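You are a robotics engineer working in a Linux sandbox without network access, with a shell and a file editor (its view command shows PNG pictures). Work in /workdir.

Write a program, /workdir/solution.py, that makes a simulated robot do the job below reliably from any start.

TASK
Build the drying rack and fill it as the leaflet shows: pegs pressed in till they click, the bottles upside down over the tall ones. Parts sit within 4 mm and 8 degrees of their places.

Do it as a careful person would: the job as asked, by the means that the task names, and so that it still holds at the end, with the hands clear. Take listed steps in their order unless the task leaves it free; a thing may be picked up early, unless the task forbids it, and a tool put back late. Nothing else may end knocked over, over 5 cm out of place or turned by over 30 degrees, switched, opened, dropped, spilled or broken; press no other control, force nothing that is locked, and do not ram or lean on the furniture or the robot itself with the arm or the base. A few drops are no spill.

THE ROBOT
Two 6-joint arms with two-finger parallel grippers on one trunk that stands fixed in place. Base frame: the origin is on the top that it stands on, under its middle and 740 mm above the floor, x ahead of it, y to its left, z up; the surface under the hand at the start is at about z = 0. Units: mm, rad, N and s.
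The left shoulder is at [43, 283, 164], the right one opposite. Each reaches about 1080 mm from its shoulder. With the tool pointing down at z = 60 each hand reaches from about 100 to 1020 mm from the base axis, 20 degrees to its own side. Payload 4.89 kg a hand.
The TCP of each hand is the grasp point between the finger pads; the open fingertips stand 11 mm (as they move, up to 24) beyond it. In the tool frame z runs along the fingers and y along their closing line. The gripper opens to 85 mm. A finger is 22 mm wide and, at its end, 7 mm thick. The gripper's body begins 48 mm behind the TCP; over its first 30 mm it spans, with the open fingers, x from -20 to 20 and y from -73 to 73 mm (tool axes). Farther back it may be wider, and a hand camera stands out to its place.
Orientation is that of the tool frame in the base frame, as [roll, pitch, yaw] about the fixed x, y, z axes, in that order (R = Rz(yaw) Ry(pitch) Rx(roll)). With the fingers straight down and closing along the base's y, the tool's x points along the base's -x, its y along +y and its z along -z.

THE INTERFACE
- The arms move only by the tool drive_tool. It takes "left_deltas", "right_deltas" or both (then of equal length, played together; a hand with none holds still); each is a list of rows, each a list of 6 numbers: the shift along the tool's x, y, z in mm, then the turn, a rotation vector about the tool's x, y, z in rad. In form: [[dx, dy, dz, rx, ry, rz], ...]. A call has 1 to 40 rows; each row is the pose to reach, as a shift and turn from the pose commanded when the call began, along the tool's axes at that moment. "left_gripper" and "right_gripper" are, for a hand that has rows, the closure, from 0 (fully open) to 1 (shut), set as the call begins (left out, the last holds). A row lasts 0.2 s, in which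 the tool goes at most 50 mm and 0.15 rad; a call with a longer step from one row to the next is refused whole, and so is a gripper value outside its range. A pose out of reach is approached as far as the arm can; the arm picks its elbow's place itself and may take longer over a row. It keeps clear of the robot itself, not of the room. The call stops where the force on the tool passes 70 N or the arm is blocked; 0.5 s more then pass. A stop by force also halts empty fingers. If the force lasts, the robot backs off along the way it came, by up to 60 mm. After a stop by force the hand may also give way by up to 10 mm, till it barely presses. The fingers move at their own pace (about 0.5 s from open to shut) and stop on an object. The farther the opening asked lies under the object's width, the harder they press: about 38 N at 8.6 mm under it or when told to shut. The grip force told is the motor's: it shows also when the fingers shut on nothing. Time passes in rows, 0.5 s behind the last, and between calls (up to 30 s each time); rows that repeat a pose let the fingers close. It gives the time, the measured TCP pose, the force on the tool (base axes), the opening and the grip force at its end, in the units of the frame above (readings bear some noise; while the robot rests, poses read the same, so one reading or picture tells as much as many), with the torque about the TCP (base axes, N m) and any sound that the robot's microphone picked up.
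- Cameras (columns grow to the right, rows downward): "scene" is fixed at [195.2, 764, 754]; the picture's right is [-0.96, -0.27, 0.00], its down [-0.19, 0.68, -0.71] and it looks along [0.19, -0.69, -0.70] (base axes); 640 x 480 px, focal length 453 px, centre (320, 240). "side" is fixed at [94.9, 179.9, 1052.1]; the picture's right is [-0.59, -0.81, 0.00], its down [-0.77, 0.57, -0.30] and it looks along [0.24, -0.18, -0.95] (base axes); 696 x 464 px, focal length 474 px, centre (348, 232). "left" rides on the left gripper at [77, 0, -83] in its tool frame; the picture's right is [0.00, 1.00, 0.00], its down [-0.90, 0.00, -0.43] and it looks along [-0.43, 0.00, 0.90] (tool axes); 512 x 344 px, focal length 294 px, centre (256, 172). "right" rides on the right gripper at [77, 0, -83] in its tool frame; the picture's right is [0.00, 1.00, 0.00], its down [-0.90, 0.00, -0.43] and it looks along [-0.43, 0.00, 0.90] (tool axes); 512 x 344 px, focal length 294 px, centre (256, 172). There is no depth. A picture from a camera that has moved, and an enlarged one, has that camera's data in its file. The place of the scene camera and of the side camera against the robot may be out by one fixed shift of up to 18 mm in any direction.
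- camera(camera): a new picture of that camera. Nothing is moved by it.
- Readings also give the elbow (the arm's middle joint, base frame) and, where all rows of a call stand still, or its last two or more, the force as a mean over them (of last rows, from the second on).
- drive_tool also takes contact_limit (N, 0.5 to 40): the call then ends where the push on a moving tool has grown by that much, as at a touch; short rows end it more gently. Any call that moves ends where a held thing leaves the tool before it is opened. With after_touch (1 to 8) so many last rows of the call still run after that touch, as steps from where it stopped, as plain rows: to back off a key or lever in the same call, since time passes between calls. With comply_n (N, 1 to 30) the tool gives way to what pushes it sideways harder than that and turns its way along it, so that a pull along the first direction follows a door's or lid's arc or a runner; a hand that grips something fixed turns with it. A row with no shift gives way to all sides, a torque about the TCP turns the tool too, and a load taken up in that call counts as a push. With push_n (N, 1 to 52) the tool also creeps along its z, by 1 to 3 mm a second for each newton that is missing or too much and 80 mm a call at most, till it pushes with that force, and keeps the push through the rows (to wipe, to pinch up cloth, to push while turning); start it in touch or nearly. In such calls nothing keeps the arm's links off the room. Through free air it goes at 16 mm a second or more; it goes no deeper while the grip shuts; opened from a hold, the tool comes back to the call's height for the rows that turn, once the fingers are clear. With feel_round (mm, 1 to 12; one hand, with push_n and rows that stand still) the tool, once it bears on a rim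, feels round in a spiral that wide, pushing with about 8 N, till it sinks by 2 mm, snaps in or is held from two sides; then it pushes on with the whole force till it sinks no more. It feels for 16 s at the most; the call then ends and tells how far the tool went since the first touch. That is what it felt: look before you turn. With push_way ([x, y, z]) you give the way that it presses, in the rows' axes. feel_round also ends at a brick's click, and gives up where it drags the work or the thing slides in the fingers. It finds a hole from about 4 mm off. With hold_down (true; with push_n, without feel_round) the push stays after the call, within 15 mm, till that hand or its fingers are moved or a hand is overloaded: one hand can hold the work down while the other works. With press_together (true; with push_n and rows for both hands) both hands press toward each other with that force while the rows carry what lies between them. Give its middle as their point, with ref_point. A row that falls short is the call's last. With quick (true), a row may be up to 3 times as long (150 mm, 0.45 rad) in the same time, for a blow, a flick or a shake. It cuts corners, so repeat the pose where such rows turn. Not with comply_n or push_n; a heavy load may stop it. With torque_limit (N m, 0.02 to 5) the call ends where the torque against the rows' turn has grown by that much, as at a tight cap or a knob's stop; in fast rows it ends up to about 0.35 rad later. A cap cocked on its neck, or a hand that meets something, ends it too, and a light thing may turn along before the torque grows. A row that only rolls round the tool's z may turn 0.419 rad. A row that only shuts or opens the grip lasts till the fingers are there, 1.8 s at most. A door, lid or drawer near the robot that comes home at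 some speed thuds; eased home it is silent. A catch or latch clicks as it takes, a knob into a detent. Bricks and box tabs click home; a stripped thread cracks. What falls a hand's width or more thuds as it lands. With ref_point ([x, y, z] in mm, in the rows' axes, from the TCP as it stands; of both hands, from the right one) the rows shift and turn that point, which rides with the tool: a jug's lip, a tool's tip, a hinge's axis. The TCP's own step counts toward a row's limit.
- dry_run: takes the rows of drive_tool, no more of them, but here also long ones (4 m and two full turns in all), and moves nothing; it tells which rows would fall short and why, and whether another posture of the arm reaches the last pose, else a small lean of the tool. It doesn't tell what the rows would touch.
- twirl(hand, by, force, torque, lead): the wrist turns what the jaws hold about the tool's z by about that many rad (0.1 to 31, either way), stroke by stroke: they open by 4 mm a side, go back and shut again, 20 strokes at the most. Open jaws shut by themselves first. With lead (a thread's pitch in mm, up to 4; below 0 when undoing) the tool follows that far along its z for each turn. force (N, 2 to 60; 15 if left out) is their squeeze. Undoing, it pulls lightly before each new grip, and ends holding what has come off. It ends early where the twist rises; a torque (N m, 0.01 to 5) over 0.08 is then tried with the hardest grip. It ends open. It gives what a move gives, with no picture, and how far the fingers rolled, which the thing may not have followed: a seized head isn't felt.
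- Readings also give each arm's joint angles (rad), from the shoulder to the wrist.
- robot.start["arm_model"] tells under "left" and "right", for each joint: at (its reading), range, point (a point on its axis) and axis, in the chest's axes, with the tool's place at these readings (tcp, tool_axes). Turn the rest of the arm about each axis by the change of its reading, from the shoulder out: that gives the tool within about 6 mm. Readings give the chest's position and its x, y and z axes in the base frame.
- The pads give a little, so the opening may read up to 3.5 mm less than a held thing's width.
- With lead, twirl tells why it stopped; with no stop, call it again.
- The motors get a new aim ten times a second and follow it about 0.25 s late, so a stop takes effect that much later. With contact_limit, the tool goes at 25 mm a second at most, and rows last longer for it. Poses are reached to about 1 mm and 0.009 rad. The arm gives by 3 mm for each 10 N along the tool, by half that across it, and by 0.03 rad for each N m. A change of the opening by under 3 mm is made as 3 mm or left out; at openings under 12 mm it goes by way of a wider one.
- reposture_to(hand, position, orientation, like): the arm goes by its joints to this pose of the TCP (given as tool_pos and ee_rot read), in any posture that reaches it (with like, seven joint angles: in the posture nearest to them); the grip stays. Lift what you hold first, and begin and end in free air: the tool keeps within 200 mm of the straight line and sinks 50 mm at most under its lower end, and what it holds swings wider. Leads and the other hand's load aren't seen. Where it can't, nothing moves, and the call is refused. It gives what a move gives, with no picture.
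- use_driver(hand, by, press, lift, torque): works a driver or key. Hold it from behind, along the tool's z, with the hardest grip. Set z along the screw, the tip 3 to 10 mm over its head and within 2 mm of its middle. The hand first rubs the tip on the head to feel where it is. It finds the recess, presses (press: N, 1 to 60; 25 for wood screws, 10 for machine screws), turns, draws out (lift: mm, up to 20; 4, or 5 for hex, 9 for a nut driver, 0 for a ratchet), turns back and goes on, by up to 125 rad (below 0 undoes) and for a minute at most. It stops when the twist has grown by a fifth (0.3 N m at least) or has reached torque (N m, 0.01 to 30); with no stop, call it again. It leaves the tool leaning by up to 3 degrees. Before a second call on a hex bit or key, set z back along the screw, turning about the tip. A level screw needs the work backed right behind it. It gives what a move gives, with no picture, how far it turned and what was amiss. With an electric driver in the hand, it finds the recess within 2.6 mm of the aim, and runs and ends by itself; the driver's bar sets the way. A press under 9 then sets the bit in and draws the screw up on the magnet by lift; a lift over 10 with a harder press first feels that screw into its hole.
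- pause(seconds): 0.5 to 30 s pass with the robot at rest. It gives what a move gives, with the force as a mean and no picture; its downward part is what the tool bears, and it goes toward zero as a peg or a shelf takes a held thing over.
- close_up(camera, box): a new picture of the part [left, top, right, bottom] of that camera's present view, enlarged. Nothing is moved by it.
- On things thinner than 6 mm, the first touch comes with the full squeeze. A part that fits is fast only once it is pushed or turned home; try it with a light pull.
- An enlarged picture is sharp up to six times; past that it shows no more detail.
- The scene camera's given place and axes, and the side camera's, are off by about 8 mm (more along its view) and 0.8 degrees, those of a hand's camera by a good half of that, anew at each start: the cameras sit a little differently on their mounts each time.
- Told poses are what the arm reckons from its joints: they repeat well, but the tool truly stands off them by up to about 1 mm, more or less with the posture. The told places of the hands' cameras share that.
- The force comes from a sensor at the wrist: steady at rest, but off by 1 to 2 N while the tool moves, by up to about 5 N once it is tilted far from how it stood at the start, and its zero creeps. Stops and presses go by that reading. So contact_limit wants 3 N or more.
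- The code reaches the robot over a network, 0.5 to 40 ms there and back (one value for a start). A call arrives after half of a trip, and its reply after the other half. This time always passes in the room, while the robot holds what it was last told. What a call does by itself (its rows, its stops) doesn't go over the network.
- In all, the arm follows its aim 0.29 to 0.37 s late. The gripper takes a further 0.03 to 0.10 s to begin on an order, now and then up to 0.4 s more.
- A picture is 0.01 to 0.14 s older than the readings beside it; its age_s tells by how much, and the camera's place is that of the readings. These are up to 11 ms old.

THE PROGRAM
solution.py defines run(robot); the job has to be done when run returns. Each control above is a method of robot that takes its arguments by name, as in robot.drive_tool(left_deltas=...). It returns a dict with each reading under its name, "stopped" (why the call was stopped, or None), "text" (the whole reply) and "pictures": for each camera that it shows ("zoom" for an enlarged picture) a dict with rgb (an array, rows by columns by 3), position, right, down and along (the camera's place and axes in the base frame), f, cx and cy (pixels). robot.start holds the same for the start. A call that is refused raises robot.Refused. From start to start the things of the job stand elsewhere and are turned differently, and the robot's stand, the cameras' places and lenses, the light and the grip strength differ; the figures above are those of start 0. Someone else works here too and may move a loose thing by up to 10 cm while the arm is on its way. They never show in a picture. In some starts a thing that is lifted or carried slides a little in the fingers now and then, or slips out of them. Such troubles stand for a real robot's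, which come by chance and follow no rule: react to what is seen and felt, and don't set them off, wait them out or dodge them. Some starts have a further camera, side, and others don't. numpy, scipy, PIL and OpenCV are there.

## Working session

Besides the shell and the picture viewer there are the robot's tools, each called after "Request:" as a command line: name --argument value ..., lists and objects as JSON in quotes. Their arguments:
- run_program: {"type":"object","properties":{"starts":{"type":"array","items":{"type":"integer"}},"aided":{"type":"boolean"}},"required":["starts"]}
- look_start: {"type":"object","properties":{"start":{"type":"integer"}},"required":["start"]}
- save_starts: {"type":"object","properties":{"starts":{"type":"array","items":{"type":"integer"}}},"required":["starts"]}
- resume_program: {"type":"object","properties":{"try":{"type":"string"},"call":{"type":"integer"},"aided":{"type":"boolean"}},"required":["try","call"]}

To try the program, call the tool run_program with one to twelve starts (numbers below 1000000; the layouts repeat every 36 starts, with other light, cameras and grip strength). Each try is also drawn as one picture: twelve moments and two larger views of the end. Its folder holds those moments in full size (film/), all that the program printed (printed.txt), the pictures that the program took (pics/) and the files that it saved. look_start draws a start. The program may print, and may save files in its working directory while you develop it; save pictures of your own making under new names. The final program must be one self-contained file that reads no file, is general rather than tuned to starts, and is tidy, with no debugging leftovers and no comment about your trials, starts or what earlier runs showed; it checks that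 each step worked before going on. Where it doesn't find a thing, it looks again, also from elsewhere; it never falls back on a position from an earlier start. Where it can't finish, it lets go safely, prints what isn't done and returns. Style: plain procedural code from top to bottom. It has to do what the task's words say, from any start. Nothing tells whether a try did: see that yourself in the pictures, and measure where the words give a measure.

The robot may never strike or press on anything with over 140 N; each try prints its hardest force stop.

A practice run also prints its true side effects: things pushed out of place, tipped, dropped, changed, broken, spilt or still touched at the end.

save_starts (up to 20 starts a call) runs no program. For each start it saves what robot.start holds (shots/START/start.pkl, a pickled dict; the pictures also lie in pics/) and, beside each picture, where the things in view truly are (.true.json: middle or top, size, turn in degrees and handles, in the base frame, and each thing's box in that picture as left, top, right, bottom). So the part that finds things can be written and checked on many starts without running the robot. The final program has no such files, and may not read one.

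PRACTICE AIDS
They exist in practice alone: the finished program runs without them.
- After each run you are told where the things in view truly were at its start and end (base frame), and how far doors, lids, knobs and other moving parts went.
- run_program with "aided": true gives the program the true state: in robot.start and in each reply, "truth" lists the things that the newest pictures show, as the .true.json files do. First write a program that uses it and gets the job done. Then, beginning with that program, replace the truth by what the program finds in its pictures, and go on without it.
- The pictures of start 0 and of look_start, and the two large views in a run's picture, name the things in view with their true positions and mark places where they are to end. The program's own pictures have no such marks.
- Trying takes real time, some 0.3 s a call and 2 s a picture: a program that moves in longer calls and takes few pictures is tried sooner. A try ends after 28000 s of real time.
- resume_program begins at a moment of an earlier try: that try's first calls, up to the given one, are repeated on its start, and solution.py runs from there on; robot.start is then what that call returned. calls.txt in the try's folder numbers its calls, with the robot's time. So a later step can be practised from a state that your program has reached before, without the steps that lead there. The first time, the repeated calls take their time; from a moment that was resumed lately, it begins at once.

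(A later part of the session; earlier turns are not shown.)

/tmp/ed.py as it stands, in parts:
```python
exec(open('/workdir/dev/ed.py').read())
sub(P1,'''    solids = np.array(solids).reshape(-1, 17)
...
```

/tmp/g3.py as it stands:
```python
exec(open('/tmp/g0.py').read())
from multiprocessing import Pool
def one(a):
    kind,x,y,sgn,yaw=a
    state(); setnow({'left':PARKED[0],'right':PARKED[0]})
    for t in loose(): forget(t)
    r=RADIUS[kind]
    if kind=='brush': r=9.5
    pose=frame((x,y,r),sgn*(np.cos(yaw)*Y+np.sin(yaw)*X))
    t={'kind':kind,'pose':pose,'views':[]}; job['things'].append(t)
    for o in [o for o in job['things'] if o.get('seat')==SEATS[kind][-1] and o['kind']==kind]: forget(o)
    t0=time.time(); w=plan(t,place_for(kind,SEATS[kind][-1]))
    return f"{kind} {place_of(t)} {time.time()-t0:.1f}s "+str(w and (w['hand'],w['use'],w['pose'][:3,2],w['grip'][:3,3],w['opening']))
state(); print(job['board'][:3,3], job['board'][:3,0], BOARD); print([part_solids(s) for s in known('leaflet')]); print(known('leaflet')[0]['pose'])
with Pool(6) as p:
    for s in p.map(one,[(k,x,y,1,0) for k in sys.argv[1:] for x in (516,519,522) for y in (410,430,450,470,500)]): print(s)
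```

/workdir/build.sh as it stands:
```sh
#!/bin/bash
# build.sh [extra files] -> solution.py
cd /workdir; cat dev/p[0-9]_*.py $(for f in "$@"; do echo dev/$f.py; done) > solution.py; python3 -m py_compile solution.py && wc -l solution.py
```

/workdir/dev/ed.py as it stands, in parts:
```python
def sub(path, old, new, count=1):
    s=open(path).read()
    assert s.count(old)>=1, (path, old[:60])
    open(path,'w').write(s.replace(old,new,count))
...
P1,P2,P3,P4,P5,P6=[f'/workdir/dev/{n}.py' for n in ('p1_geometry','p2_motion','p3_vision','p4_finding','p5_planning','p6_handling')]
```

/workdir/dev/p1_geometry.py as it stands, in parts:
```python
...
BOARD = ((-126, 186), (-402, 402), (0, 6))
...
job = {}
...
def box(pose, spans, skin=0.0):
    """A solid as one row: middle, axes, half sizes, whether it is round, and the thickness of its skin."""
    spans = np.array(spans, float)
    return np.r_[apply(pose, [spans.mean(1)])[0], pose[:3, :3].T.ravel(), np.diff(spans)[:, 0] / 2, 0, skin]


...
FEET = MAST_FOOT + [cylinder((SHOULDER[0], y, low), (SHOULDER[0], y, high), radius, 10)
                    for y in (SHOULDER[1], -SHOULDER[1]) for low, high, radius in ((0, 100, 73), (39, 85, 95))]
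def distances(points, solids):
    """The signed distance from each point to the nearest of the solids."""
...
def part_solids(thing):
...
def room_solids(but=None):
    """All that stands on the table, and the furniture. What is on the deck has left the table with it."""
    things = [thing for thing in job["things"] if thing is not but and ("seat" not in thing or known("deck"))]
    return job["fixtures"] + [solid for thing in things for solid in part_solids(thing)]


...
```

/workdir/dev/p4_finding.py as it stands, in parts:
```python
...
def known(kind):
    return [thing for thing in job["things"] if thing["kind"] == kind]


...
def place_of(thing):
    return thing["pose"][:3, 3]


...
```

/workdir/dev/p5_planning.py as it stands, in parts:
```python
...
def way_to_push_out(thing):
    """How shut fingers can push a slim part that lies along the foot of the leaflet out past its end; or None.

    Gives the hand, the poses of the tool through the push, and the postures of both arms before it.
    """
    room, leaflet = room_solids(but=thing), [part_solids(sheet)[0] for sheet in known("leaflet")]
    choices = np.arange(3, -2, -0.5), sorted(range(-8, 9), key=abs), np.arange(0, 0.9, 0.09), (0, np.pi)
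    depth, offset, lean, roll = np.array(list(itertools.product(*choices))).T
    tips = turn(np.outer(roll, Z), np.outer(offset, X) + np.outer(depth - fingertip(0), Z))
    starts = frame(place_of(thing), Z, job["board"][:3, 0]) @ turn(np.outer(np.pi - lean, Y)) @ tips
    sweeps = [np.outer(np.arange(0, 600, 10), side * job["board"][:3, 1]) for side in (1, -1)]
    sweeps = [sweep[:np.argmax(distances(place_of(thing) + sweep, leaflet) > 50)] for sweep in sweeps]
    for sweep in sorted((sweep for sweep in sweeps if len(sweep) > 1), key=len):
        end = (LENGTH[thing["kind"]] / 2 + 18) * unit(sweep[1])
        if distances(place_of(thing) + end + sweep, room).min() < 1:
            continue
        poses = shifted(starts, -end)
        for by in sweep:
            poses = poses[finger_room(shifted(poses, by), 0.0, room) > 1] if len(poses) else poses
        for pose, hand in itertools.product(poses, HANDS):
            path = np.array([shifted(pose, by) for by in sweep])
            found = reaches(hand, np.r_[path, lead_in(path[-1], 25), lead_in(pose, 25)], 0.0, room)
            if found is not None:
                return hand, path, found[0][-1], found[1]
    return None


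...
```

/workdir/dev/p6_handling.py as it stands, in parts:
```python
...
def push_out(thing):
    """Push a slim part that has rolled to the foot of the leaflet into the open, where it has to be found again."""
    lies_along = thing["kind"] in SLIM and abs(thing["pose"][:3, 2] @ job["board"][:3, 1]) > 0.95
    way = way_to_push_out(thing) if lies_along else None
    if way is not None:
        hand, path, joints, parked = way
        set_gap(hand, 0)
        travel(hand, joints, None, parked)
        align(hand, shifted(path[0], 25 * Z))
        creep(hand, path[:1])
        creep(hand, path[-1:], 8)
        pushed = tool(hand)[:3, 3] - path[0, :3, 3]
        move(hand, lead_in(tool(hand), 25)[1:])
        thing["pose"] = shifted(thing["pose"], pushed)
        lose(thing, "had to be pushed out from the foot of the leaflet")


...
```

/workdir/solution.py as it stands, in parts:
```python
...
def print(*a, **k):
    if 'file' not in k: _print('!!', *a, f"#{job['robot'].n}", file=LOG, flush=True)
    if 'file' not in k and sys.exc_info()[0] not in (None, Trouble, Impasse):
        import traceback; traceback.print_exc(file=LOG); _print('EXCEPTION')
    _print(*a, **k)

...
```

```bash
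cd /workdir && sed -n 1,135p dev/p1_geometry.py
```

```text
"""Build the drying rack as the leaflet shows and fill it.

The hand cameras are calibrated on the sockets of the deck. Every part is then found by its colour and
outline, gripped, passed to the other hand if it has to be turned over, put in, and looked at again.
Lengths are in mm; poses are 4 x 4 matrices in the base frame.
"""
import collections
import functools
import itertools

import cv2
import numpy as np
from scipy.optimize import least_squares
from scipy.spatial.transform import Rotation

X, Y, Z = np.eye(3)
HANDS = ("left", "right")
OTHER = {"left": "right", "right": "left"}

# Parts as (height, radius) outlines about the axis that points up in the finished rack.
OUTLINES = {
    "green peg": [(0, 2.7), (1, 3.6), (8, 3.6), (8, 6.1), (80, 6.1), (86, 3.5)],
    "yellow peg": [(0, 2.7), (1, 3.6), (8, 3.6), (8, 6.5), (42, 6.4), (48, 3.6)],
    "holder": [(0, 16.25), (61.5, 16.25)],
    "collar": [(0, 19.7), (18, 19.7), (18, 16.2), (0, 16.2), (0, 19.7)],
    "seal": [(0, 19.7), (6, 19.7), (6, 14.3), (0, 14.3), (0, 19.7)],
    "bottle": [(0, 16.0), (14, 16.0), (18, 19.6), (24, 22.0), (109, 22.0), (112, 19.5)],
    "brush": [(0, 8.0), (76, 8.0), (86, 4.5), (86, 10.7), (124, 10.9), (128, 2.0)],
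}
LENGTH = {kind: max(h for h, _ in outline) for kind, outline in OUTLINES.items()}
RADIUS = {kind: max(r for _, r in outline) for kind, outline in OUTLINES.items()}
RINGS = ("collar", "seal")
SLIM = ("green peg", "yellow peg", "brush")
BRISTLES = 85.0
MOUTHS = {"bottle": [(-1, 12.5)], "holder": [(1, 13.2)], "collar": [(1, 16.2), (1, 19.7), (-1, 16.2), (-1, 19.7)]}
SOCKET = [(0, 7.75), (7.8, 7.75)]

# For each kind of part: the width that the fingers meet, how far under it they are sent, the heights between
# which they may bear, how much of that they must cover, and how far the part is lowered straight into place.
WIDTH = {"deck": 8.4, "green peg": 12.2, "yellow peg": 13.0, "holder": 32.5, "collar": 39.4, "seal": 39.4,
         "bottle": 44.0, "brush": 21.5}
SQUEEZE = {"deck": 9, "green peg": 13, "yellow peg": 13, "holder": 7, "collar": 7, "seal": 14, "bottle": 7,
           "brush": 7}
SHANK = {"green peg": (9, 80), "yellow peg": (8, 42), "holder": (0, 61), "collar": (0, 18), "bottle": (24, 109),
         "brush": (86, 124)}
LEAST_BITE = {"green peg": 8, "yellow peg": 6, "holder": 12, "collar": 8, "bottle": 12, "brush": 15}
LEAD_IN = {"deck": 30, "green peg": 25, "yellow peg": 25, "holder": 25, "collar": 62, "seal": 54, "bottle": 100,
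           "brush": 75}

# The least grip force, in N, that tells of a squashed seal.
SEAL_SPRING = 0.7

# How high above its place a part may come to a touch, and the parts that fit too closely to go in by sight alone.
SEATED = {"deck": 2.0, "holder": 2.2, "collar": 6.0, "seal": 7.0, "bottle": 10.0, "brush": 20.0}
TIGHT = ("deck", "green peg", "yellow peg", "holder")

# How high above its place a peg stands once its stud has entered the hole, and where it rests before the click.
STUD_ENTERED, DETENT = 5.8, 3.7

# By how many degrees the tool may be off the top of a part that it puts in.
MOST_PITCH = {kind: 30 if "peg" in kind else 55 for kind in WIDTH}

# The slopes of its axis, in degrees, at which a part may be put down on the board, the steadiest first.
STEADY = {"deck": (90,), **dict.fromkeys(RINGS, (90, -90, 60, -60, 40, -40, 20, -20)),
          **dict.fromkeys(SLIM, (0, 20, -20, 40, -40, 60, -60)),
          **dict.fromkeys(("holder", "bottle"), (90, -90, 0, 20, -20, 40, -40, 60, -60))}

# The deck, from the middle of its upper face, with x toward the green row.
DECK_HALF = (71.5, 111.5)
DECK_THICKNESS = 5.6
DECK_LEVEL = 23.6
SOCKET_HEIGHT = 7.8
YELLOW_SOCKETS = [(-42, 81), (-42, 27), (-42, -27), (-42, -81)]
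GREEN_SOCKETS = [(40, 84), (40, 26), (40, -32)]
SOCKET_TOPS = np.array([(x, y, SOCKET_HEIGHT) for x, y in YELLOW_SOCKETS + GREEN_SOCKETS])
DECK_MARKS = np.r_[SOCKET_TOPS, [(x * DECK_HALF[0], y * DECK_HALF[1], 0) for x in (1, -1) for y in (1, -1)]]
HOLDER_SEAT = (40, -85)
TAB = ((-6, 2.4), (-22, 22), (0, 30.4))
SEATS = {"deck": [(0, 0)], "green peg": GREEN_SOCKETS, "yellow peg": YELLOW_SOCKETS, "holder": [HOLDER_SEAT],
         "collar": YELLOW_SOCKETS[:2], "seal": YELLOW_SOCKETS[2:], "bottle": GREEN_SOCKETS, "brush": [HOLDER_SEAT]}
STEPS = [(kind, seat) for kind, seats in SEATS.items() for seat in seats]

# The tray, and the board that it is fixed on, from the middle of the tray at table level.
TRAY_HALF = (75.6, 115.5)
TRAY_RIM = 26.0
BOARD = ((-126, 186), (-402, 402), (0, 6))
STANDS = ([(-95, 195 + 55 * i, 10.7, 16) for i in range(4)] + [(-90, -170 - 55 * i, 10.7, 16) for i in range(3)]
          + [(62, -335, 13.5, 22)])
STAND_BORE = 4.2
RAILS = [((-27, 17), (y - 12, y + 12), (6, 14)) for y in (-180, -255)]
CHOCKS = ([(x, (-42, 42), (6, 16)) for x in ((-83, -73), (73, 83))]
          + [((-42, 42), y, (6, 16)) for y in ((-123, -113), (113, 123))])
FURNITURE = [((410, 900), (-2000, 2000), (-100, 2000)), ((363, 900), (345, 2000), (305, 2000)),
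             ((85, 900), (-2000, -620), (490, 2000)), ((85, 900), (-2000, 2000), (880, 2000))]
UNEXPLORED = [((480, 900), (-400, 450), (0, 290)), ((680, 900), (-2000, 2000), (0, 2000)),
              ((350, 900), (-2000, -490), (490, 2000)), ((630, 900), (225, 2000), (305, 2000))]
SEARCH_SPOTS = [(330, 130), (300, 440), (130, 260), (330, -180), (380, -480), (130, -260), (520, -330), (500, 420),
                (130, 0), (200, -650), (200, 650)]
LEAFLET_MIDDLE, LEAFLET_FACING = (282, 0, 138), (-268, 0, 145)
MEETING_SPACE = ((270, -200, 230), (470, 200, 420))
ABOVE_THINGS = 135.0
BLOCKS = {"deck": (DECK_HALF, -2.5, 0), "tray": (TRAY_HALF, 6, TRAY_RIM), "leaflet": ((152, 210), -2, 0),
          "board": ((154, 400), 0, 6)}

# A colour lies within bounds on redness, yellowness and lightness: each row, ending in a constant, is above 0.
COLOURS = {
    "yellow": [(-18, 7, 0, -1.5), (0, 7, 0, -3.0), (15, 0, 0, 0.6)],
    "green": [(-12, 0, 0, -0.5), (3, 7, 0, -0.7)],
    "teal": [(-15, 0, 0, -1.7), (-3, -7, 0, 0.7)],
    "orange": [(15, -4.8, 0, -0.9), (-3, 9, 0, -3.3)],
    "pink": [(10, -4, 0, -0.9), (3, -9, 0, 3.3)],
    "blue": [(-8, -10, 0, 0.5), (25, -5, 0, 1.2), (0, 0, 5, -1.8)],
    "shaded blue": [(0, -15, -4.5, 6.9), (25, -5, 0, 1.2), (0, 0, 8, -2.4)],
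    "black": [(0, -4.5, -9, 5.0), (15, 0, 0, 1.0)],
    "white": [(0, -12, 0, 1.6), (0, 0, 4, -3.0), (20, 0, 0, 1.0)],
}
COLOUR = {"green peg": "green", "yellow peg": "yellow", "holder": "teal", "collar": "black", "seal": "orange",
          "bottle": "blue", "brush": "pink", "deck": "white", "tray": "teal", "leaflet": "white", "board": None}
WOOD = np.array([1.3, 1.0, 0.66])
GLARE = 240
PICTURE = np.array([512.0, 344.0])
ROUND = np.array([(np.cos(a), np.sin(a), 0) for a in np.arange(24) * np.pi / 12])

# Families of directions that the axis of a loose part may have.
AT_REST = [[Z], ROUND[:12]]
LEANING = [np.cos(slope) * ROUND + np.sin(slope) * Z for slope in np.radians((22, 42, 62))]

# The right arm; the left one is its mirror image.
SHOULDER = np.array([60.0, -420.0, 164.0])
UPPER_ARM, FOREARM, SIDE_STEP, WRIST, TOOL = 425.0, 392.0, 134.0, 100.0, 242.0
JOINT_LOW = np.array([-2.9, -1.6, 0.45, -1.08, 0.3, -2.98])
JOINT_HIGH = np.array([2.9, 1.9, 2.8, 4.7, 2.8, 2.98])
JOINT_DOUBT = 0.0018
JOINT_LEVERS = np.array([750.0, 750.0, 550.0, 330.0, 280.0, 110.0])
LIMB_RADII = np.array([60.0, 61.0, 52.0, 59.0, 42.0, 42.0, 42.0, 41.0])
```

View /workdir/start0/pics/000_side.png

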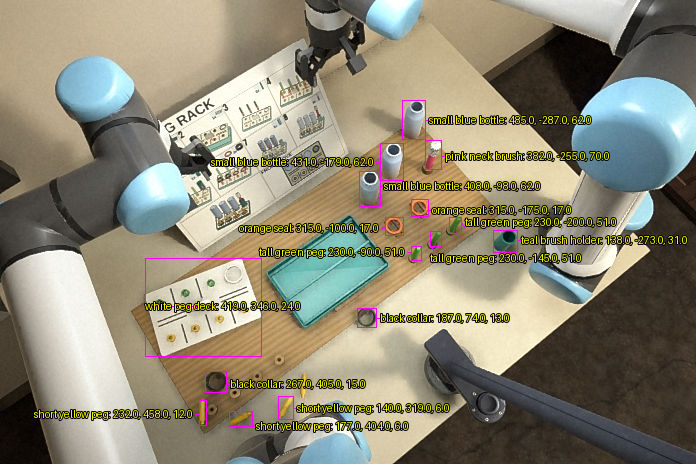

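View /workdir/start0/pics/000_scene.png

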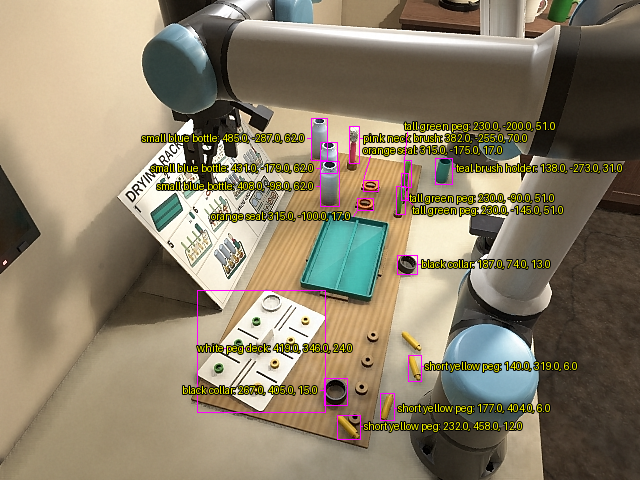

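```bash
cd /workdir && ls shots | tr '\n' ' '; ls shots/23 shots/23/pics; ls runs/058*/ | head -20
```

```text
0 1 10 11 12 13 14 15 16 17 18 19 2 20 21 22 23 24 25 26 27 28 29 3 30 31 32 33 34 35 4 5 6 7 8 9 shots/23:
pics
start.pkl

shots/23/pics:
000_left.json
000_left.png
000_left.true.json
000_right.json
000_right.png
000_right.true.json
000_scene.json
000_scene.png
000_scene.true.json
000_side.json
000_side.png
000_side.true.json
calls.txt
cp_3.pkl
cp_staged.pkl
film
film.png
log.txt
pics
printed.txt
solution.py
views.pkl
```

```bash
cd /workdir && cat dev/ed.py && python3 - <<'E'
exec(open('dev/ed.py').read())
sub(P5,'''    """How shut fingers can push a slim part that lies along the foot of the leaflet out past its end; or None.
''','''    """How shut fingers can push a slim part out of the gap between the board and the leaflet; or None.
''')
sub(P5,'''    sweeps = [sweep[:np.argmax(distances(place_of(thing) + sweep, leaflet) > 50)] for sweep in sweeps]
''','''    sweeps = [sweep[:np.argmax(distances(place_of(thing) + sweep, banks) > 35)] for sweep in sweeps]
''')
sub(P5,'''    room, leaflet = room_solids(but=thing), [part_solids(sheet)[0] for sheet in known("leaflet")]
''','''    room = room_solids(but=thing)
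    banks = [box(job["board"], BOARD)] + [part_solids(sheet)[0] for sheet in known("leaflet")]
''')
E
./build.sh dbg e18; python3 /tmp/g2.py "green peg" brush; sed -i 's/for y in (410,430,450,470,500)/for y in (555,565,-295)/' /tmp/g3.py; python3 /tmp/g3.py "green peg"; cat runs/058*/log.txt | cut -c1-200 | head -80
```

```text
def sub(path, old, new, count=1):
    s=open(path).read()
    assert s.count(old)>=1, (path, old[:60])
    open(path,'w').write(s.replace(old,new,count))
def between(path, start, end, new):
    s=open(path).read(); i=s.index(start); j=s.index(end,i+1) if end else len(s)
    open(path,'w').write(s[:i]+new+s[j:])
P1,P2,P3,P4,P5,P6=[f'/workdir/dev/{n}.py' for n in ('p1_geometry','p2_motion','p3_vision','p4_finding','p5_planning','p6_handling')]
2425 solution.py
green peg [524.29  43.     6.1 ] 1.6s push ('left', array([ 0.27,  0.  , -0.96]), array([ -5., -61.,   1.]), 35)
green peg [523.29 150.     6.1 ] 1.5s push ('left', array([ 0.35,  0.  , -0.94]), array([-4. , 61. ,  0.5]), 42)
green peg [521.29 300.     6.1 ] 1.6s push ('left', array([ 0.43,  0.  , -0.9 ]), array([-1. , 61. ,  0.5]), 27)
green peg [518.29 100.     6.1 ] 3.3s push ('left', array([ 0.51,  0.  , -0.86]), array([-4. , 61. , -1.5]), 41)
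brush [522.28  43.     9.5 ] 3.1s push ('left', array([ 0.27,  0.  , -0.96]), array([ -4., -82.,  -3.]), 35)
brush [521.28 150.     9.5 ] 3.4s push ('left', array([ 0.43,  0.  , -0.9 ]), array([-2., 82., -3.]), 42)
brush [519.28 300.     9.5 ] 2.1s push ('left', array([ 0.43,  0.  , -0.9 ]), array([-0., 82., -3.]), 27)
brush [516.28 100.     9.5 ] 2.7s push ('left', array([ 0.27,  0.  , -0.96]), array([  1., -82.,  -3.]), 41)
[320.23 131.72   0.  ] [1. 0. 0.] ((-126, 186), (-402, 402), (0, 6))
[[array([659.71, 169.89, 107.66,   0.48,   0.01,   0.88,  -0.01,   1.  ,  -0.01,  -0.88,  -0.  ,   0.48, 155.  , 213.  ,  66.  ,   0.  ,   0.  ])]]
[[  0.48  -0.01  -0.88 603.49]
 [  0.01   1.    -0.   169.71]
 [  0.88  -0.01   0.48 138.23]
 [  0.     0.     0.     1.  ]]
green peg [516.  555.    6.1] 0.8s ('left', 'hand over', array([ 0., -0., -1.]), array([-3. ,  0. , 19.2]), 20.2)
green peg [516.  565.    6.1] 1.0s ('left', 'hand over', array([ 0., -0., -1.]), array([-3. ,  0. , 19.2]), 20.2)
green peg [ 516.  -295.     6.1] 1.0s ('right', 'hand over', array([ 0.,  0., -1.]), array([ 3. ,  0. , 19.2]), 20.2)
green peg [519.  555.    6.1] 1.0s ('left', 'hand over', array([ 0., -0., -1.]), array([-3. ,  0. , 19.2]), 20.2)
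green peg [519.  565.    6.1] 0.9s ('left', 'hand over', array([ 0., -0., -1.]), array([-3. ,  0. , 19.2]), 20.2)
green peg [ 519.  -295.     6.1] 1.0s ('right', 'hand over', array([ 0.,  0., -1.]), array([ 3. ,  0. , 19.2]), 20.2)
green peg [522.  555.    6.1] 0.5s ('left', 'hand over', array([ 0., -0., -1.]), array([-3. ,  0. , 19.2]), 20.2)
green peg [522.  565.    6.1] 0.4s ('left', 'hand over', array([ 0., -0., -1.]), array([-3. ,  0. , 19.2]), 20.2)
green peg [ 522.  -295.     6.1] 0.3s ('right', 'hand over', array([ 0.,  0., -1.]), array([ 3. ,  0. , 19.2]), 20.2)
take ['green peg', (40, -32)] #249 t253
  plan green peg [ 230.04 -148.83   51.41] z[ 0.01 -0.    1.  ] m0.94: right lay aside lean 0 pitch 0 grip [0.  0.  6.2] open 20.2
   detour right n3 effort 2.4/1.2 top 256 back 249 patience 25 load None
  scan v0 right {'green peg': 1, 'yellow peg': 4, 'holder': 1, 'collar': 2, 'seal': 2, 'bottle': 3, 'brush': 1}
  plan green peg [ 230.16 -147.93   51.81] z[ 0. -0.  1.] m0.93: right lay aside lean 0 pitch 0 grip [0.  0.  6.2] open 20.2
   detour right n3 effort 2.7/2.6 top 210 back 231 patience 25 load None
  scan v1 right {'green peg': 1, 'yellow peg': 4, 'holder': 1, 'collar': 2, 'seal': 2, 'bottle': 3, 'brush': 1}
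   fit take green peg v[2] [ 229.85 -149.36   51.88] d[-0.37 -0.3   1.25] 0.1deg m0.93 s0.96 
   fit take green peg v[0, 2] [ 230.22 -149.11   50.63] d[ 0.01 -0.05  0.  ] 0.0deg m0.90 s0.96 
   fit take green peg v[3] [ 229.7  -149.31   51.62] d[-0.52 -0.2   0.98] 0.1deg m0.93 s0.94 
   fit take green peg v[0, 2, 3] [ 230.2  -149.09   50.76] d[-0.02  0.02  0.12] 0.1deg m0.91 s0.96 
   close right True err [-0.51  0.37 -0.65] gap 12.9 grip 29.6 F [-0.3, -0.2, 0.3]
lay_aside ['right'] #269 t279
   detour right n3 effort 5.3/4.9 top 371 back 230 patience 400 load green peg
   let go at [367.66 356.79  36.3 ] tilt 50.1 lean 50 F [-0.5, 0.2, 3.4]
survey [] #276 t303
   no way left patience 25
   detour right n3 effort 6.3/6.0 top 455 back 303 patience 400 load None
  scan v4 left {'green peg': 1, 'yellow peg': 4, 'holder': 1, 'collar': 2, 'seal': 2, 'bottle': 3, 'brush': 1}
take ['green peg', (40, -32)] #284 t319
  plan green peg [359.49 352.05  12.1 ] z[-0.87 -0.5  -0.  ] m0.89: left lay aside lean 0 pitch 90 grip [-2.   0.  19.2] open 20.2
  scan v5 left {'green peg': 1, 'yellow peg': 4, 'holder': 1, 'collar': 2, 'seal': 2, 'bottle': 3, 'brush': 1}
  plan green peg [359.69 351.96  12.1 ] z[-0.87 -0.5  -0.  ] m0.85: left lay aside lean 0 pitch 90 grip [-2.   0.  19.2] open 20.2
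   detour left n3 effort 3.1/2.8 top 207 back 342 patience 400 load None
  scan v6 left {'green peg': 1, 'yellow peg': 4, 'holder': 1, 'collar': 2, 'seal': 2, 'bottle': 3, 'brush': 1}
   fit take green peg v[7] [359.6  351.86  13.34] d[-0.1  -0.01  0.95] 1.2deg m0.83 s1.00 
   fit take green peg v[4, 5, 7] [359.6  351.97  12.56] d[-0.1   0.09  0.17] 0.1deg m0.85 s1.00 
   fit take green peg v[8] [359.67 351.55  13.61] d[ 0.07 -0.42  1.05] 1.1deg m0.87 s1.00 
   fit take green peg v[4, 5, 7, 8] [359.72 351.88  12.45] d[ 0.12 -0.09 -0.12] 0.0deg m0.84 s1.00 
   close left True err [-0.    0.3  -0.09] gap 12.5 grip 29.5 F [0.1, 0.2, 0.2]
stage 24 [ 0.71  0.   -0.71]
   detour left n3 effort 4.2/3.5 top 350 back 356 patience 400 load green peg
   let go at [517.39 129.97  23.42] tilt 90.2 lean 45 F [1.6, 0.2, 4.1]
checkpoint staged call 309 time 355.5
survey [] #309 t356
  scan v9 left {'green peg': 1, 'yellow peg': 4, 'holder': 1, 'collar': 2, 'seal': 2, 'bottle': 3, 'brush': 1}
take ['green peg', (40, -32)] #314 t358
  plan green peg [519.52 130.87   6.1 ] z[-0.01  1.   -0.  ] m0.90: None
  scan v10 left {'green peg': 1, 'yellow peg': 4, 'holder': 1, 'collar': 2, 'seal': 2, 'bottle': 3, 'brush': 1}
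  plan green peg [519.66 130.54   6.1 ] z[-0.01  1.   -0.  ] m0.91: None
!! Trouble: the green peg had to be pushed out from the foot of the leaflet. #326
survey [] #326 t394
  scan v11 left {'green peg': 1, 'yellow peg': 4, 'holder': 1, 'collar': 2, 'seal': 2, 'bottle': 3, 'brush': 1}
take ['green peg', (40, -32)] #331 t398
  plan green peg [518.3  409.04   6.1 ] z[ 0.  1. -0.] m0.91: None
  scan v12 left {'green peg': 1, 'yellow peg': 4, 'holder': 1, 'collar': 2, 'seal': 2, 'bottle': 3, 'brush': 1}
  plan green peg [518.51 409.23   6.1 ] z[ 0.  1. -0.] m0.89: None
   detour right n3 effort 5.3/4.9 top 472 back 431 patience 25 load None
!! Trouble: the green peg had to be pushed out from the foot of the leaflet. #345
survey [] #345 t418
  scan v13 left {'green peg': 1, 'yellow peg': 4, 'holder': 1, 'collar': 2, 'seal': 2, 'bottle': 3, 'brush': 1}
take ['green peg', (40, -32)] #350 t420
  plan green peg [520.26 417.66   6.1 ] z[ 0.01  1.   -0.  ] m0.92: None
  scan v14 left {'green peg': 1, 'yellow peg': 4, 'holder': 1, 'collar': 2, 'seal': 2, 'bottle': 3, 'brush': 1}
  plan green peg [520.42 417.48   6.1 ] z[ 0.01  1.   -0.  ] m0.91: None
   detour right n3 effort 6.4/5.0 top 349 back 187 patience 400 load None
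!! Trouble: the green peg had to be pushed out from the foot of the leaflet. #365
survey [] #365 t444
  scan v15 left {'green peg': 1, 'yellow peg': 4, 'holder': 1, 'collar': 2, 'seal': 2, 'bottle': 3, 'brush': 1}
take ['green peg', (40, -32)] #370 t447
  plan green peg [520.36 417.43   6.1 ] z[ 0.01  1.   -0.  ] m0.90: None
  scan v16 left {'green peg': 1, 'yellow peg': 4, 'holder': 1, 'collar': 2, 'seal': 2, 'bottle': 3, 'brush': 1}
  plan green peg [520.59 417.6    6.1 ] z[ 0.01  1.   -0.  ] m0.90: None
   detour right n3 effort 5.5/5.0 top 357 back 395 patience 25 load None
!! Trouble: the green peg had to be pushed out from the foot of the leaflet. #381
survey [] #381 t463
  scan v17 left {'green peg': 1, 'yellow peg': 4, 'holder': 1, 'collar': 2, 'seal': 2, 'bottle': 3, 'brush': 1}
take ['green peg', (40, -32)] #386 t464
  plan green peg [520.84 418.46   6.1 ] z[ 0.02  1.   -0.  ] m0.90: None
  scan v18 left {'green peg': 1, 'yellow peg': 4, 'holder': 1, 'collar': 2, 'seal': 2, 'bottle': 3, 'brush': 1}
  plan green peg [521.11 418.47   6.1 ] z[ 0.02  1.   -0.  ] m0.91: None
!! Trouble: the green peg had to be pushed out from the foot of the leaflet. #400
survey [] #400 t480
  scan v19 left {'green peg': 1, 'yellow peg': 4, 'holder': 1, 'collar': 2, 'seal': 2, 'bottle': 3, 'brush': 1}
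take ['green peg', (40, -32)] #405 t481
  plan green peg [521.88 419.83   6.1 ] z[ 0.03  1.   -0.  ] m0.90: None
  scan v20 left {'green peg': 1, 'yellow peg': 4, 'holder': 1, 'collar': 2, 'seal': 2, 'bottle': 3, 'brush': 1}
  plan green peg [521.86 419.81   6.1 ] z[ 0.03  1.   -0.  ] m0.91: left lay aside lean 0 pitch 90 grip [37.   0.  21.2] open 16.7
  scan v21 left {'green peg': 1, 'yellow peg': 4, 'holder': 1, 'collar': 2, 'seal': 2, 'bottle': 3, 'brush': 1}
  plan green peg [521.97 419.52   6.1 ] z[ 0.02  1.   -0.  ] m0.90: left lay aside lean 0 pitch 90 grip [32.   0.  21.2] open 16.7
```

```bash
cd /workdir && python3 - <<'E'
exec(open('dev/ed.py').read())
sub(P5,'''    """How shut fingers can push a slim part out of the gap between the board and the leaflet; or None.
''','''    """How shut fingers can push a slim part lengthwise till it is clear of the board and the leaflet; or None.
''')
sub(P5,'''end + sweep, room).min() < 1:''','''end + sweep, room + FEET).min() < 1:''')
sub(P6,'''    """Push a slim part that has rolled to the foot of the leaflet into the open, where it has to be found again."""''',
'''    """Push a slim part out of a groove, such as that at the foot of the leaflet. It then has to be found again."""''')
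sub(P6,'''"had to be pushed out from the foot of the leaflet"''','''"had to be pushed into the open"''')
E
./build.sh dbg e18
```

```text
2425 solution.py
```

Request:
resume_program --try "054_start612347" --call 249

```text
start 612347: the program ran to its end; ended at 492 s after 139 calls; force stops 0; side effects: none; picture: runs/059_start612347/film.png
truly, at the start (base frame, mm): white peg deck middle [410.0, 400.0, 24.0], turned -90.0 degrees; small blue bottle middle [414.0, -53.0, 62.0], turned 29.0 degrees; small blue bottle middle [399.0, -150.0, 62.0], turned 24.0 degrees; small blue bottle middle [478.0, -230.0, 62.0], turned -52.0 degrees; black collar middle [220.0, 380.0, 15.0], turned 79.0 degrees; orange seal middle [315.0, -50.0, 17.0], turned -90.0 degrees; black collar middle [219.0, 294.0, 15.0], turned 100.0 degrees; orange seal middle [315.0, -125.0, 17.0], turned -90.0 degrees; teal brush holder middle [277.0, -239.0, 37.0], turned -21.0 degrees; pink neck brush middle [382.0, -205.0, 70.0], turned -90.0 degrees; tall green peg middle [230.0, -40.0, 51.0], turned -90.0 degrees; tall green peg middle [230.0, -95.0, 51.0], turned -90.0 degrees; tall green peg middle [230.0, -150.0, 51.0], turned -90.0 degrees; short yellow peg middle [172.0, 558.0, 6.0], turned -70.0 degrees; short yellow peg middle [277.0, 429.0, 12.0], turned 126.0 degrees; short yellow peg middle [299.0, 507.0, 12.0], turned 120.0 degrees
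truly, at the end (base frame, mm): white peg deck middle [321.0, 131.0, 36.0], turned -90.0 degrees; small blue bottle middle [414.0, -53.0, 62.0], turned 29.0 degrees; small blue bottle middle [399.0, -150.0, 62.0], turned 24.0 degrees; black collar middle [220.0, 380.0, 15.0], turned 79.0 degrees; orange seal middle [315.0, -50.0, 17.0], turned -90.0 degrees; black collar middle [219.0, 294.0, 15.0], turned 100.0 degrees; orange seal middle [315.0, -125.0, 17.0], turned -90.0 degrees; pink neck brush middle [382.0, -205.0, 70.0], turned -90.0 degrees; tall green peg middle [361.0, 215.0, 67.0], turned -91.0 degrees; tall green peg middle [361.0, 157.0, 67.0], turned -75.0 degrees; tall green peg middle [361.0, 100.0, 67.0], turned -62.0 degrees; short yellow peg middle [172.0, 558.0, 6.0], turned -70.0 degrees; short yellow peg middle [277.0, 429.0, 12.0], turned 127.0 degrees; short yellow peg middle [299.0, 507.0, 12.0], turned 120.0 degrees; short yellow peg middle [223.0, 102.0, 12.0], turned 5.0 degrees; teal drip base middle [321.0, 131.0, 16.0], turned -90.0 degrees
Trouble: the green peg had to be pushed into the open.
```

Request:
resume_program --try "054_start612347" --call 482

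```text
start 612347: the program ran to its end; ended at 739 s after 103 calls; force stops 0; side effects: none; picture: runs/060_start612347/film.png
truly, at the start (base frame, mm): white peg deck middle [410.0, 400.0, 24.0], turned -90.0 degrees; small blue bottle middle [414.0, -53.0, 62.0], turned 29.0 degrees; small blue bottle middle [399.0, -150.0, 62.0], turned 24.0 degrees; small blue bottle middle [478.0, -230.0, 62.0], turned -52.0 degrees; black collar middle [220.0, 380.0, 15.0], turned 79.0 degrees; orange seal middle [315.0, -50.0, 17.0], turned -90.0 degrees; black collar middle [219.0, 294.0, 15.0], turned 100.0 degrees; orange seal middle [315.0, -125.0, 17.0], turned -90.0 degrees; teal brush holder middle [277.0, -239.0, 37.0], turned -21.0 degrees; pink neck brush middle [382.0, -205.0, 70.0], turned -90.0 degrees; tall green peg middle [230.0, -40.0, 51.0], turned -90.0 degrees; tall green peg middle [230.0, -95.0, 51.0], turned -90.0 degrees; tall green peg middle [230.0, -150.0, 51.0], turned -90.0 degrees; short yellow peg middle [172.0, 558.0, 6.0], turned -70.0 degrees; short yellow peg middle [277.0, 429.0, 12.0], turned 126.0 degrees; short yellow peg middle [299.0, 507.0, 12.0], turned 120.0 degrees
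truly, at the end (base frame, mm): white peg deck middle [321.0, 131.0, 36.0], turned -90.0 degrees; small blue bottle middle [414.0, -53.0, 62.0], turned 29.0 degrees; small blue bottle middle [399.0, -150.0, 62.0], turned 24.0 degrees; small blue bottle middle [478.0, -230.0, 62.0], turned -52.0 degrees; black collar middle [220.0, 380.0, 15.0], turned 79.0 degrees; orange seal middle [315.0, -50.0, 17.0], turned -90.0 degrees; black collar middle [219.0, 294.0, 15.0], turned 100.0 degrees; orange seal middle [315.0, -125.0, 17.0], turned -90.0 degrees; teal brush holder middle [277.0, -239.0, 37.0], turned -21.0 degrees; pink neck brush middle [382.0, -205.0, 70.0], turned -90.0 degrees; tall green peg middle [361.0, 215.0, 67.0], turned -91.0 degrees; tall green peg middle [361.0, 157.0, 67.0], turned -74.0 degrees; tall green peg middle [361.0, 99.0, 67.0], turned -75.0 degrees; short yellow peg middle [280.0, 158.0, 48.0], turned 67.0 degrees; short yellow peg middle [279.0, 212.0, 48.0], turned 56.0 degrees; short yellow peg middle [279.0, 50.0, 48.0], turned -1.0 degrees
```

Request:
resume_program --try "054_start612347" --call 868

```text
start 612347: the program ran to its end; ended at 1425 s after 228 calls; force stops 0; side effects: none; picture: runs/061_start612347/film.png
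truly, at the start (base frame, mm): white peg deck middle [410.0, 400.0, 24.0], turned -90.0 degrees; small blue bottle middle [414.0, -53.0, 62.0], turned 29.0 degrees; small blue bottle middle [399.0, -150.0, 62.0], turned 24.0 degrees; small blue bottle middle [478.0, -230.0, 62.0], turned -52.0 degrees; black collar middle [220.0, 380.0, 15.0], turned 79.0 degrees; orange seal middle [315.0, -50.0, 17.0], turned -90.0 degrees; black collar middle [219.0, 294.0, 15.0], turned 100.0 degrees; orange seal middle [315.0, -125.0, 17.0], turned -90.0 degrees; teal brush holder middle [277.0, -239.0, 37.0], turned -21.0 degrees; pink neck brush middle [382.0, -205.0, 70.0], turned -90.0 degrees; tall green peg middle [230.0, -40.0, 51.0], turned -90.0 degrees; tall green peg middle [230.0, -95.0, 51.0], turned -90.0 degrees; tall green peg middle [230.0, -150.0, 51.0], turned -90.0 degrees; short yellow peg middle [172.0, 558.0, 6.0], turned -70.0 degrees; short yellow peg middle [277.0, 429.0, 12.0], turned 126.0 degrees; short yellow peg middle [299.0, 507.0, 12.0], turned 120.0 degrees
truly, at the end (base frame, mm): white peg deck middle [322.0, 132.0, 36.0], turned -90.0 degrees; small blue bottle middle [75.0, -299.0, 21.0], turned 60.0 degrees; small blue bottle middle [474.0, -181.0, 27.0], turned 69.0 degrees; small blue bottle middle [346.0, 129.0, 79.0], turned 80.0 degrees; black collar middle [280.0, 157.0, 32.0], turned 110.0 degrees; orange seal middle [279.0, 105.0, 26.0], turned -45.0 degrees; black collar middle [279.0, 214.0, 32.0], turned 98.0 degrees; orange seal middle [279.0, 53.0, 26.0], turned -61.0 degrees; teal brush holder middle [361.0, 47.0, 54.0], turned 9.0 degrees; pink neck brush middle [363.0, 43.0, 91.0], turned -71.0 degrees; tall green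 peg middle [362.0, 216.0, 67.0], turned -91.0 degrees; tall green peg middle [362.0, 100.0, 67.0], turned -75.0 degrees; short yellow peg middle [280.0, 159.0, 48.0], turned 67.0 degrees; short yellow peg middle [280.0, 213.0, 48.0], turned 56.0 degrees; short yellow peg middle [276.0, 51.0, 56.0], turned 117.0 degrees; teal drip base middle [321.0, 131.0, 16.0], turned -90.0 degrees
Trouble: the brush had to be pushed into the open.
Trouble: the brush lies otherwise than it seemed.
Trouble: the brush is no longer where it was.
Trouble: the brush is no longer where it was.
Trouble: the brush had to be pushed into the open.
Trouble: the brush had to be pushed into the open.
Trouble: the left arm was stopped: stopped in row 7 (left hand): the held thing left the tool; the commanded pose is now the measured one.
Trouble: the brush has slipped out of the left hand.
```

View /workdir/runs/061_start612347/film.png

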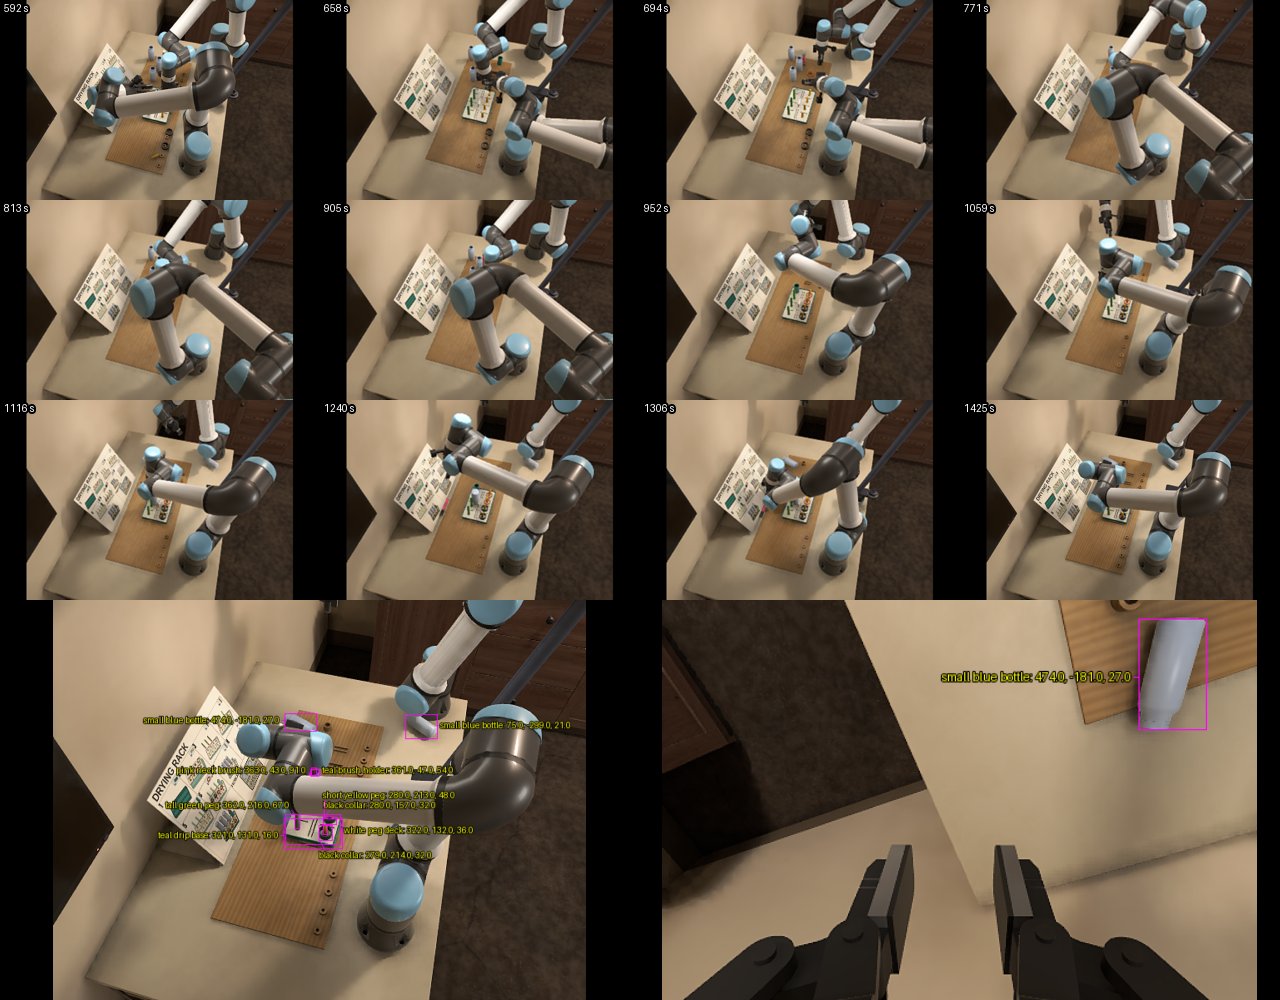

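```bash
cd /workdir && grep -v "detour\|fit take" runs/061*/log.txt | cut -c1-170 | head -120
```

```text
take ['brush', (40, -85)] #868 t1126
  plan brush [ 382.01 -202.43   72.66] z[-0.02  0.13  0.99] m0.51: right lay aside lean 7 pitch 0 grip [ 0.    0.   35.98] open 29.5
  scan v0 right {'bottle': 1, 'brush': 1}
  plan brush [ 381.78 -203.96   70.  ] z[-0. -0.  1.] m0.77: right lay aside lean 0 pitch 0 grip [ 0.    0.   35.98] open 29.5
  scan v1 right {'bottle': 1, 'brush': 1}
   close right True err [ 0.39 -0.64 -0.22] gap 21.4 grip 28.6 F [0.3, -0.4, 0.7]
lay_aside ['right'] #888 t1152
   let go at [368.09 381.39  53.3 ] tilt 50.1 lean 50 F [-0.7, 0.3, 1.0]
survey [] #895 t1178
   no way left patience 25
  scan v4 left {'bottle': 1, 'brush': 1}
take ['brush', (40, -85)] #902 t1192
  plan brush [361.58 378.8   14.97] z[-0.85 -0.5  -0.2 ] m0.76: None
  scan v5 left {'bottle': 1, 'brush': 1}
  plan brush [361.92 378.89  14.52] z[-0.84 -0.5  -0.22] m0.76: None
  scan v6 left {'collar': 1, 'bottle': 1, 'brush': 1}
  plan brush [361.55 378.35  14.81] z[-0.85 -0.52 -0.03] m0.73: left lay aside lean 2 pitch 90 grip [-32.     0.    17.98] open 29.5
  scan v7 left {'bottle': 2, 'brush': 1}
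  plan brush [361.63 378.1   15.88] z[-0.85 -0.53 -0.  ] m0.69: left lay aside lean 0 pitch 90 grip [-32.     0.    14.98] open 29.5
  scan v8 left {'bottle': 2, 'brush': 1}
   close left True err [-0.35 -0.39 -0.29] gap 21.4 grip 28.4 F [0.4, 1.2, 0.5]
stage 24 [ 0.5   0.17 -0.85]
   let go at [518.94 199.56  24.39] tilt 78.8 lean 32 F [0.7, 0.6, 2.4]
checkpoint staged call 937 time 1237.5
survey [] #937 t1238
  scan v11 left {'bottle': 2, 'brush': 1}
take ['brush', (40, -85)] #942 t1240
  plan brush [519.75 203.47  10.6 ] z[-0.01  1.    0.04] m0.82: None
  scan v12 left {'bottle': 2, 'brush': 1}
  plan brush [519.76 203.88  10.5 ] z[-0.01  1.    0.01] m0.83: None
   #954 left {'contact_limit': 8} pos [517.1 144.8  33.6] F [0.8 1.3 3.7] gap 0.0 grip 20.5 | stopped in row 7 (left hand): touch
!! Trouble: the brush had to be pushed into the open. #955
survey [] #955 t1261
  scan v13 left {'bottle': 2, 'brush': 1}
take ['brush', (40, -85)] #960 t1263
  plan brush [519.43 204.37  50.05] z[-0.01  0.77  0.63] m0.81: left put lean 36 pitch 15 grip [ 8.28  0.   36.89] open 29.5
  scan v14 left {'bottle': 2, 'brush': 1}
  plan brush [519.44 204.1   49.06] z[-0.01  0.77  0.63] m0.82: left put lean 36 pitch 15 grip [ 8.28  0.   36.89] open 29.5
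  scan v15 left {'bottle': 2, 'brush': 1}
!! Trouble: the brush lies otherwise than it seemed. #973
take ['brush', (40, -85)] #973 t1274
  plan brush [519.33 203.35  38.64] z[-0.01  0.81  0.58] m0.72: left put lean 39 pitch 15 grip [ 6.21  0.   43.16] open 29.5
  scan v18 left {'bottle': 2, 'brush': 2}
  plan brush [508.39 182.89  48.24] z[-0.18 -0.73  0.66] m0.63: left put lean 34 pitch 15 grip [ 8.28  0.   36.89] open 29.5
  scan v19 left {'bottle': 1, 'brush': 1}
!! Trouble: the brush is no longer where it was. #983
survey [] #983 t1284
  scan v20 left {'bottle': 1, 'brush': 1}
take ['brush', (40, -85)] #988 t1288
  plan brush [519.11 202.88  30.  ] z[-0.02  0.84  0.54] m0.66: left put lean 27 pitch 30 grip [16.    0.   45.69] open 29.5
  scan v21 left {'bottle': 1, 'brush': 1}
!! Trouble: the brush is no longer where it was. #993
survey [] #993 t1291
  scan v22 left {'bottle': 1, 'brush': 1}
take ['brush', (40, -85)] #998 t1293
  plan brush [518.41 214.23   9.91] z[-0.03  1.   -0.  ] m0.74: None
  scan v23 left {'bottle': 1, 'brush': 1}
  plan brush [518.79 214.51  10.4 ] z[-0.01  1.    0.05] m0.79: None
   #1011 left {'contact_limit': 8} pos [512.9 169.7  31.5] F [0.4 0.7 1.7] gap 0.0 grip 23.8 | stopped in row 10 (left hand): touch
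!! Trouble: the brush had to be pushed into the open. #1012
survey [] #1012 t1316
  scan v24 left {'bottle': 1, 'brush': 1}
take ['brush', (40, -85)] #1017 t1319
  plan brush [521.54 244.59   8.33] z[-0.04  1.    0.03] m0.83: None
  scan v25 left {'bottle': 1, 'brush': 1}
  plan brush [521.6 244.    8. ] z[-0.04  1.    0.07] m0.86: None
!! Trouble: the brush had to be pushed into the open. #1030
survey [] #1030 t1348
  scan v26 left {'bottle': 1, 'brush': 1}
take ['brush', (40, -85)] #1035 t1351
  plan brush [536.33 542.72   8.78] z[0.09 0.99 0.05] m0.74: left put lean 57 pitch 30 grip [12.    0.   44.76] open 29.5
  scan v27 left {'bottle': 1, 'brush': 1}
  plan brush [536.98 542.87   9.16] z[0.11 0.99 0.01] m0.72: left put lean 44 pitch 45 grip [16.97  0.   39.95] open 29.5
  scan v28 left {'bottle': 1, 'brush': 1}
   close left True err [-0.52  0.06 -0.67] gap 21.4 grip 29.1 F [-0.5, 2.7, 1.3]
   #1051 left {} pos [541.5 590.7 111.3] F [-0.7  2.4  0. ] gap 14.9 grip 0.0 | stopped in row 7 (left hand): the held thing left the tool; the commanded pose is now the 
!! Trouble: the left arm was stopped: stopped in row 7 (left hand): the held thing left the tool; the commanded pose is now the measured one. #1051
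!! Trouble: the brush has slipped out of the left hand. #1051
survey [] #1051 t1370
  scan v31 left {'bottle': 1, 'brush': 1}
take ['brush', (40, -85)] #1056 t1372
  plan brush [535.12 535.76   8.14] z[0.11 0.99 0.02] m0.75: left put lean 34 pitch 55 grip [19.66  0.   35.74] open 29.5
  scan v32 left {'bottle': 1, 'brush': 1}
  plan brush [535.35 535.54   8.81] z[0.11 0.99 0.03] m0.73: left put lean 44 pitch 45 grip [28.28  0.   50.26] open 29.5
  scan v33 left {'bottle': 1, 'brush': 1}
   close left True err [ 0.44 -0.08  0.25] gap 21.4 grip 29.1 F [-0.6, 1.9, 0.4]
put ['left', (40, -85)] #1076 t1399
   fit check_grip brush v[36] [369.33  73.18 193.49] d[-0.47 -0.95 -1.4 ] 2.1deg m0.76 s0.77 
   fit refit_deck deck v[37] [321.74 132.67  23.8 ] d[0. 0. 0.] 0.0deg m0.00 s0.00 
   #1089 left {'contact_limit': 5.0} pos [366.9  62.4 147.2] F [-0.7  2.6  1.2] gap 21.4 grip 29.2 | stopped in row 18 (left hand): touch
   let go at [363.    47.43  92.09] tilt 0.3 lean 45 F [-0.7, 2.6, 1.2]
   fit refit_deck deck v[38] [321.74 132.67  23.8 ] d[0. 0. 0.] 0.0deg m0.00 s0.00 
   fit is_seated brush v[38] [362.66  44.95  90.73] d[ 1.01 -2.61  0.02] 0.0deg m0.50 s0.54 
   seated brush (40, -85) True
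checkpoint 16 call 1096 time 1425.0
```

```bash
cd /workdir && cp -r dev /tmp/dev_bak15 && ./build.sh && md5sum solution.py && awk 'length>120{print FILENAME": "FNR}' solution.py; python3 - <<'E'
import ast,re,collections
s=open('/workdir/solution.py').read(); t=ast.parse(s)
names=[]
for n in t.body:
    if isinstance(n,(ast.FunctionDef,ast.ClassDef)): names.append(n.name)
    elif isinstance(n,ast.Assign):
        for x in ast.walk(n.targets[0]):
            if isinstance(x,ast.Name): names.append(x.id)
c=collections.Counter(x.id for x in ast.walk(t) if isinstance(x,ast.Name) and isinstance(x.ctx,ast.Load))
print('unused',[n for n in names if not c[n]]); print('dup',[n for n,k in collections.Counter(names).items() if k>1])
E
grep -n -i "open(\|pickle\|truth\|debug\|TODO\|run 0\|trial" solution.py; python3 -m pyflakes solution.py 2>&1 | head; free -g | head -2
```

```text
2305 solution.py
b258b19d29b279be63164e4fb30184b2  solution.py
unused ['run']
dup []
python3.13: No module named pyflakes
               total        used        free      shared  buff/cache   available
Mem:               3           0           2           0           1           3
```

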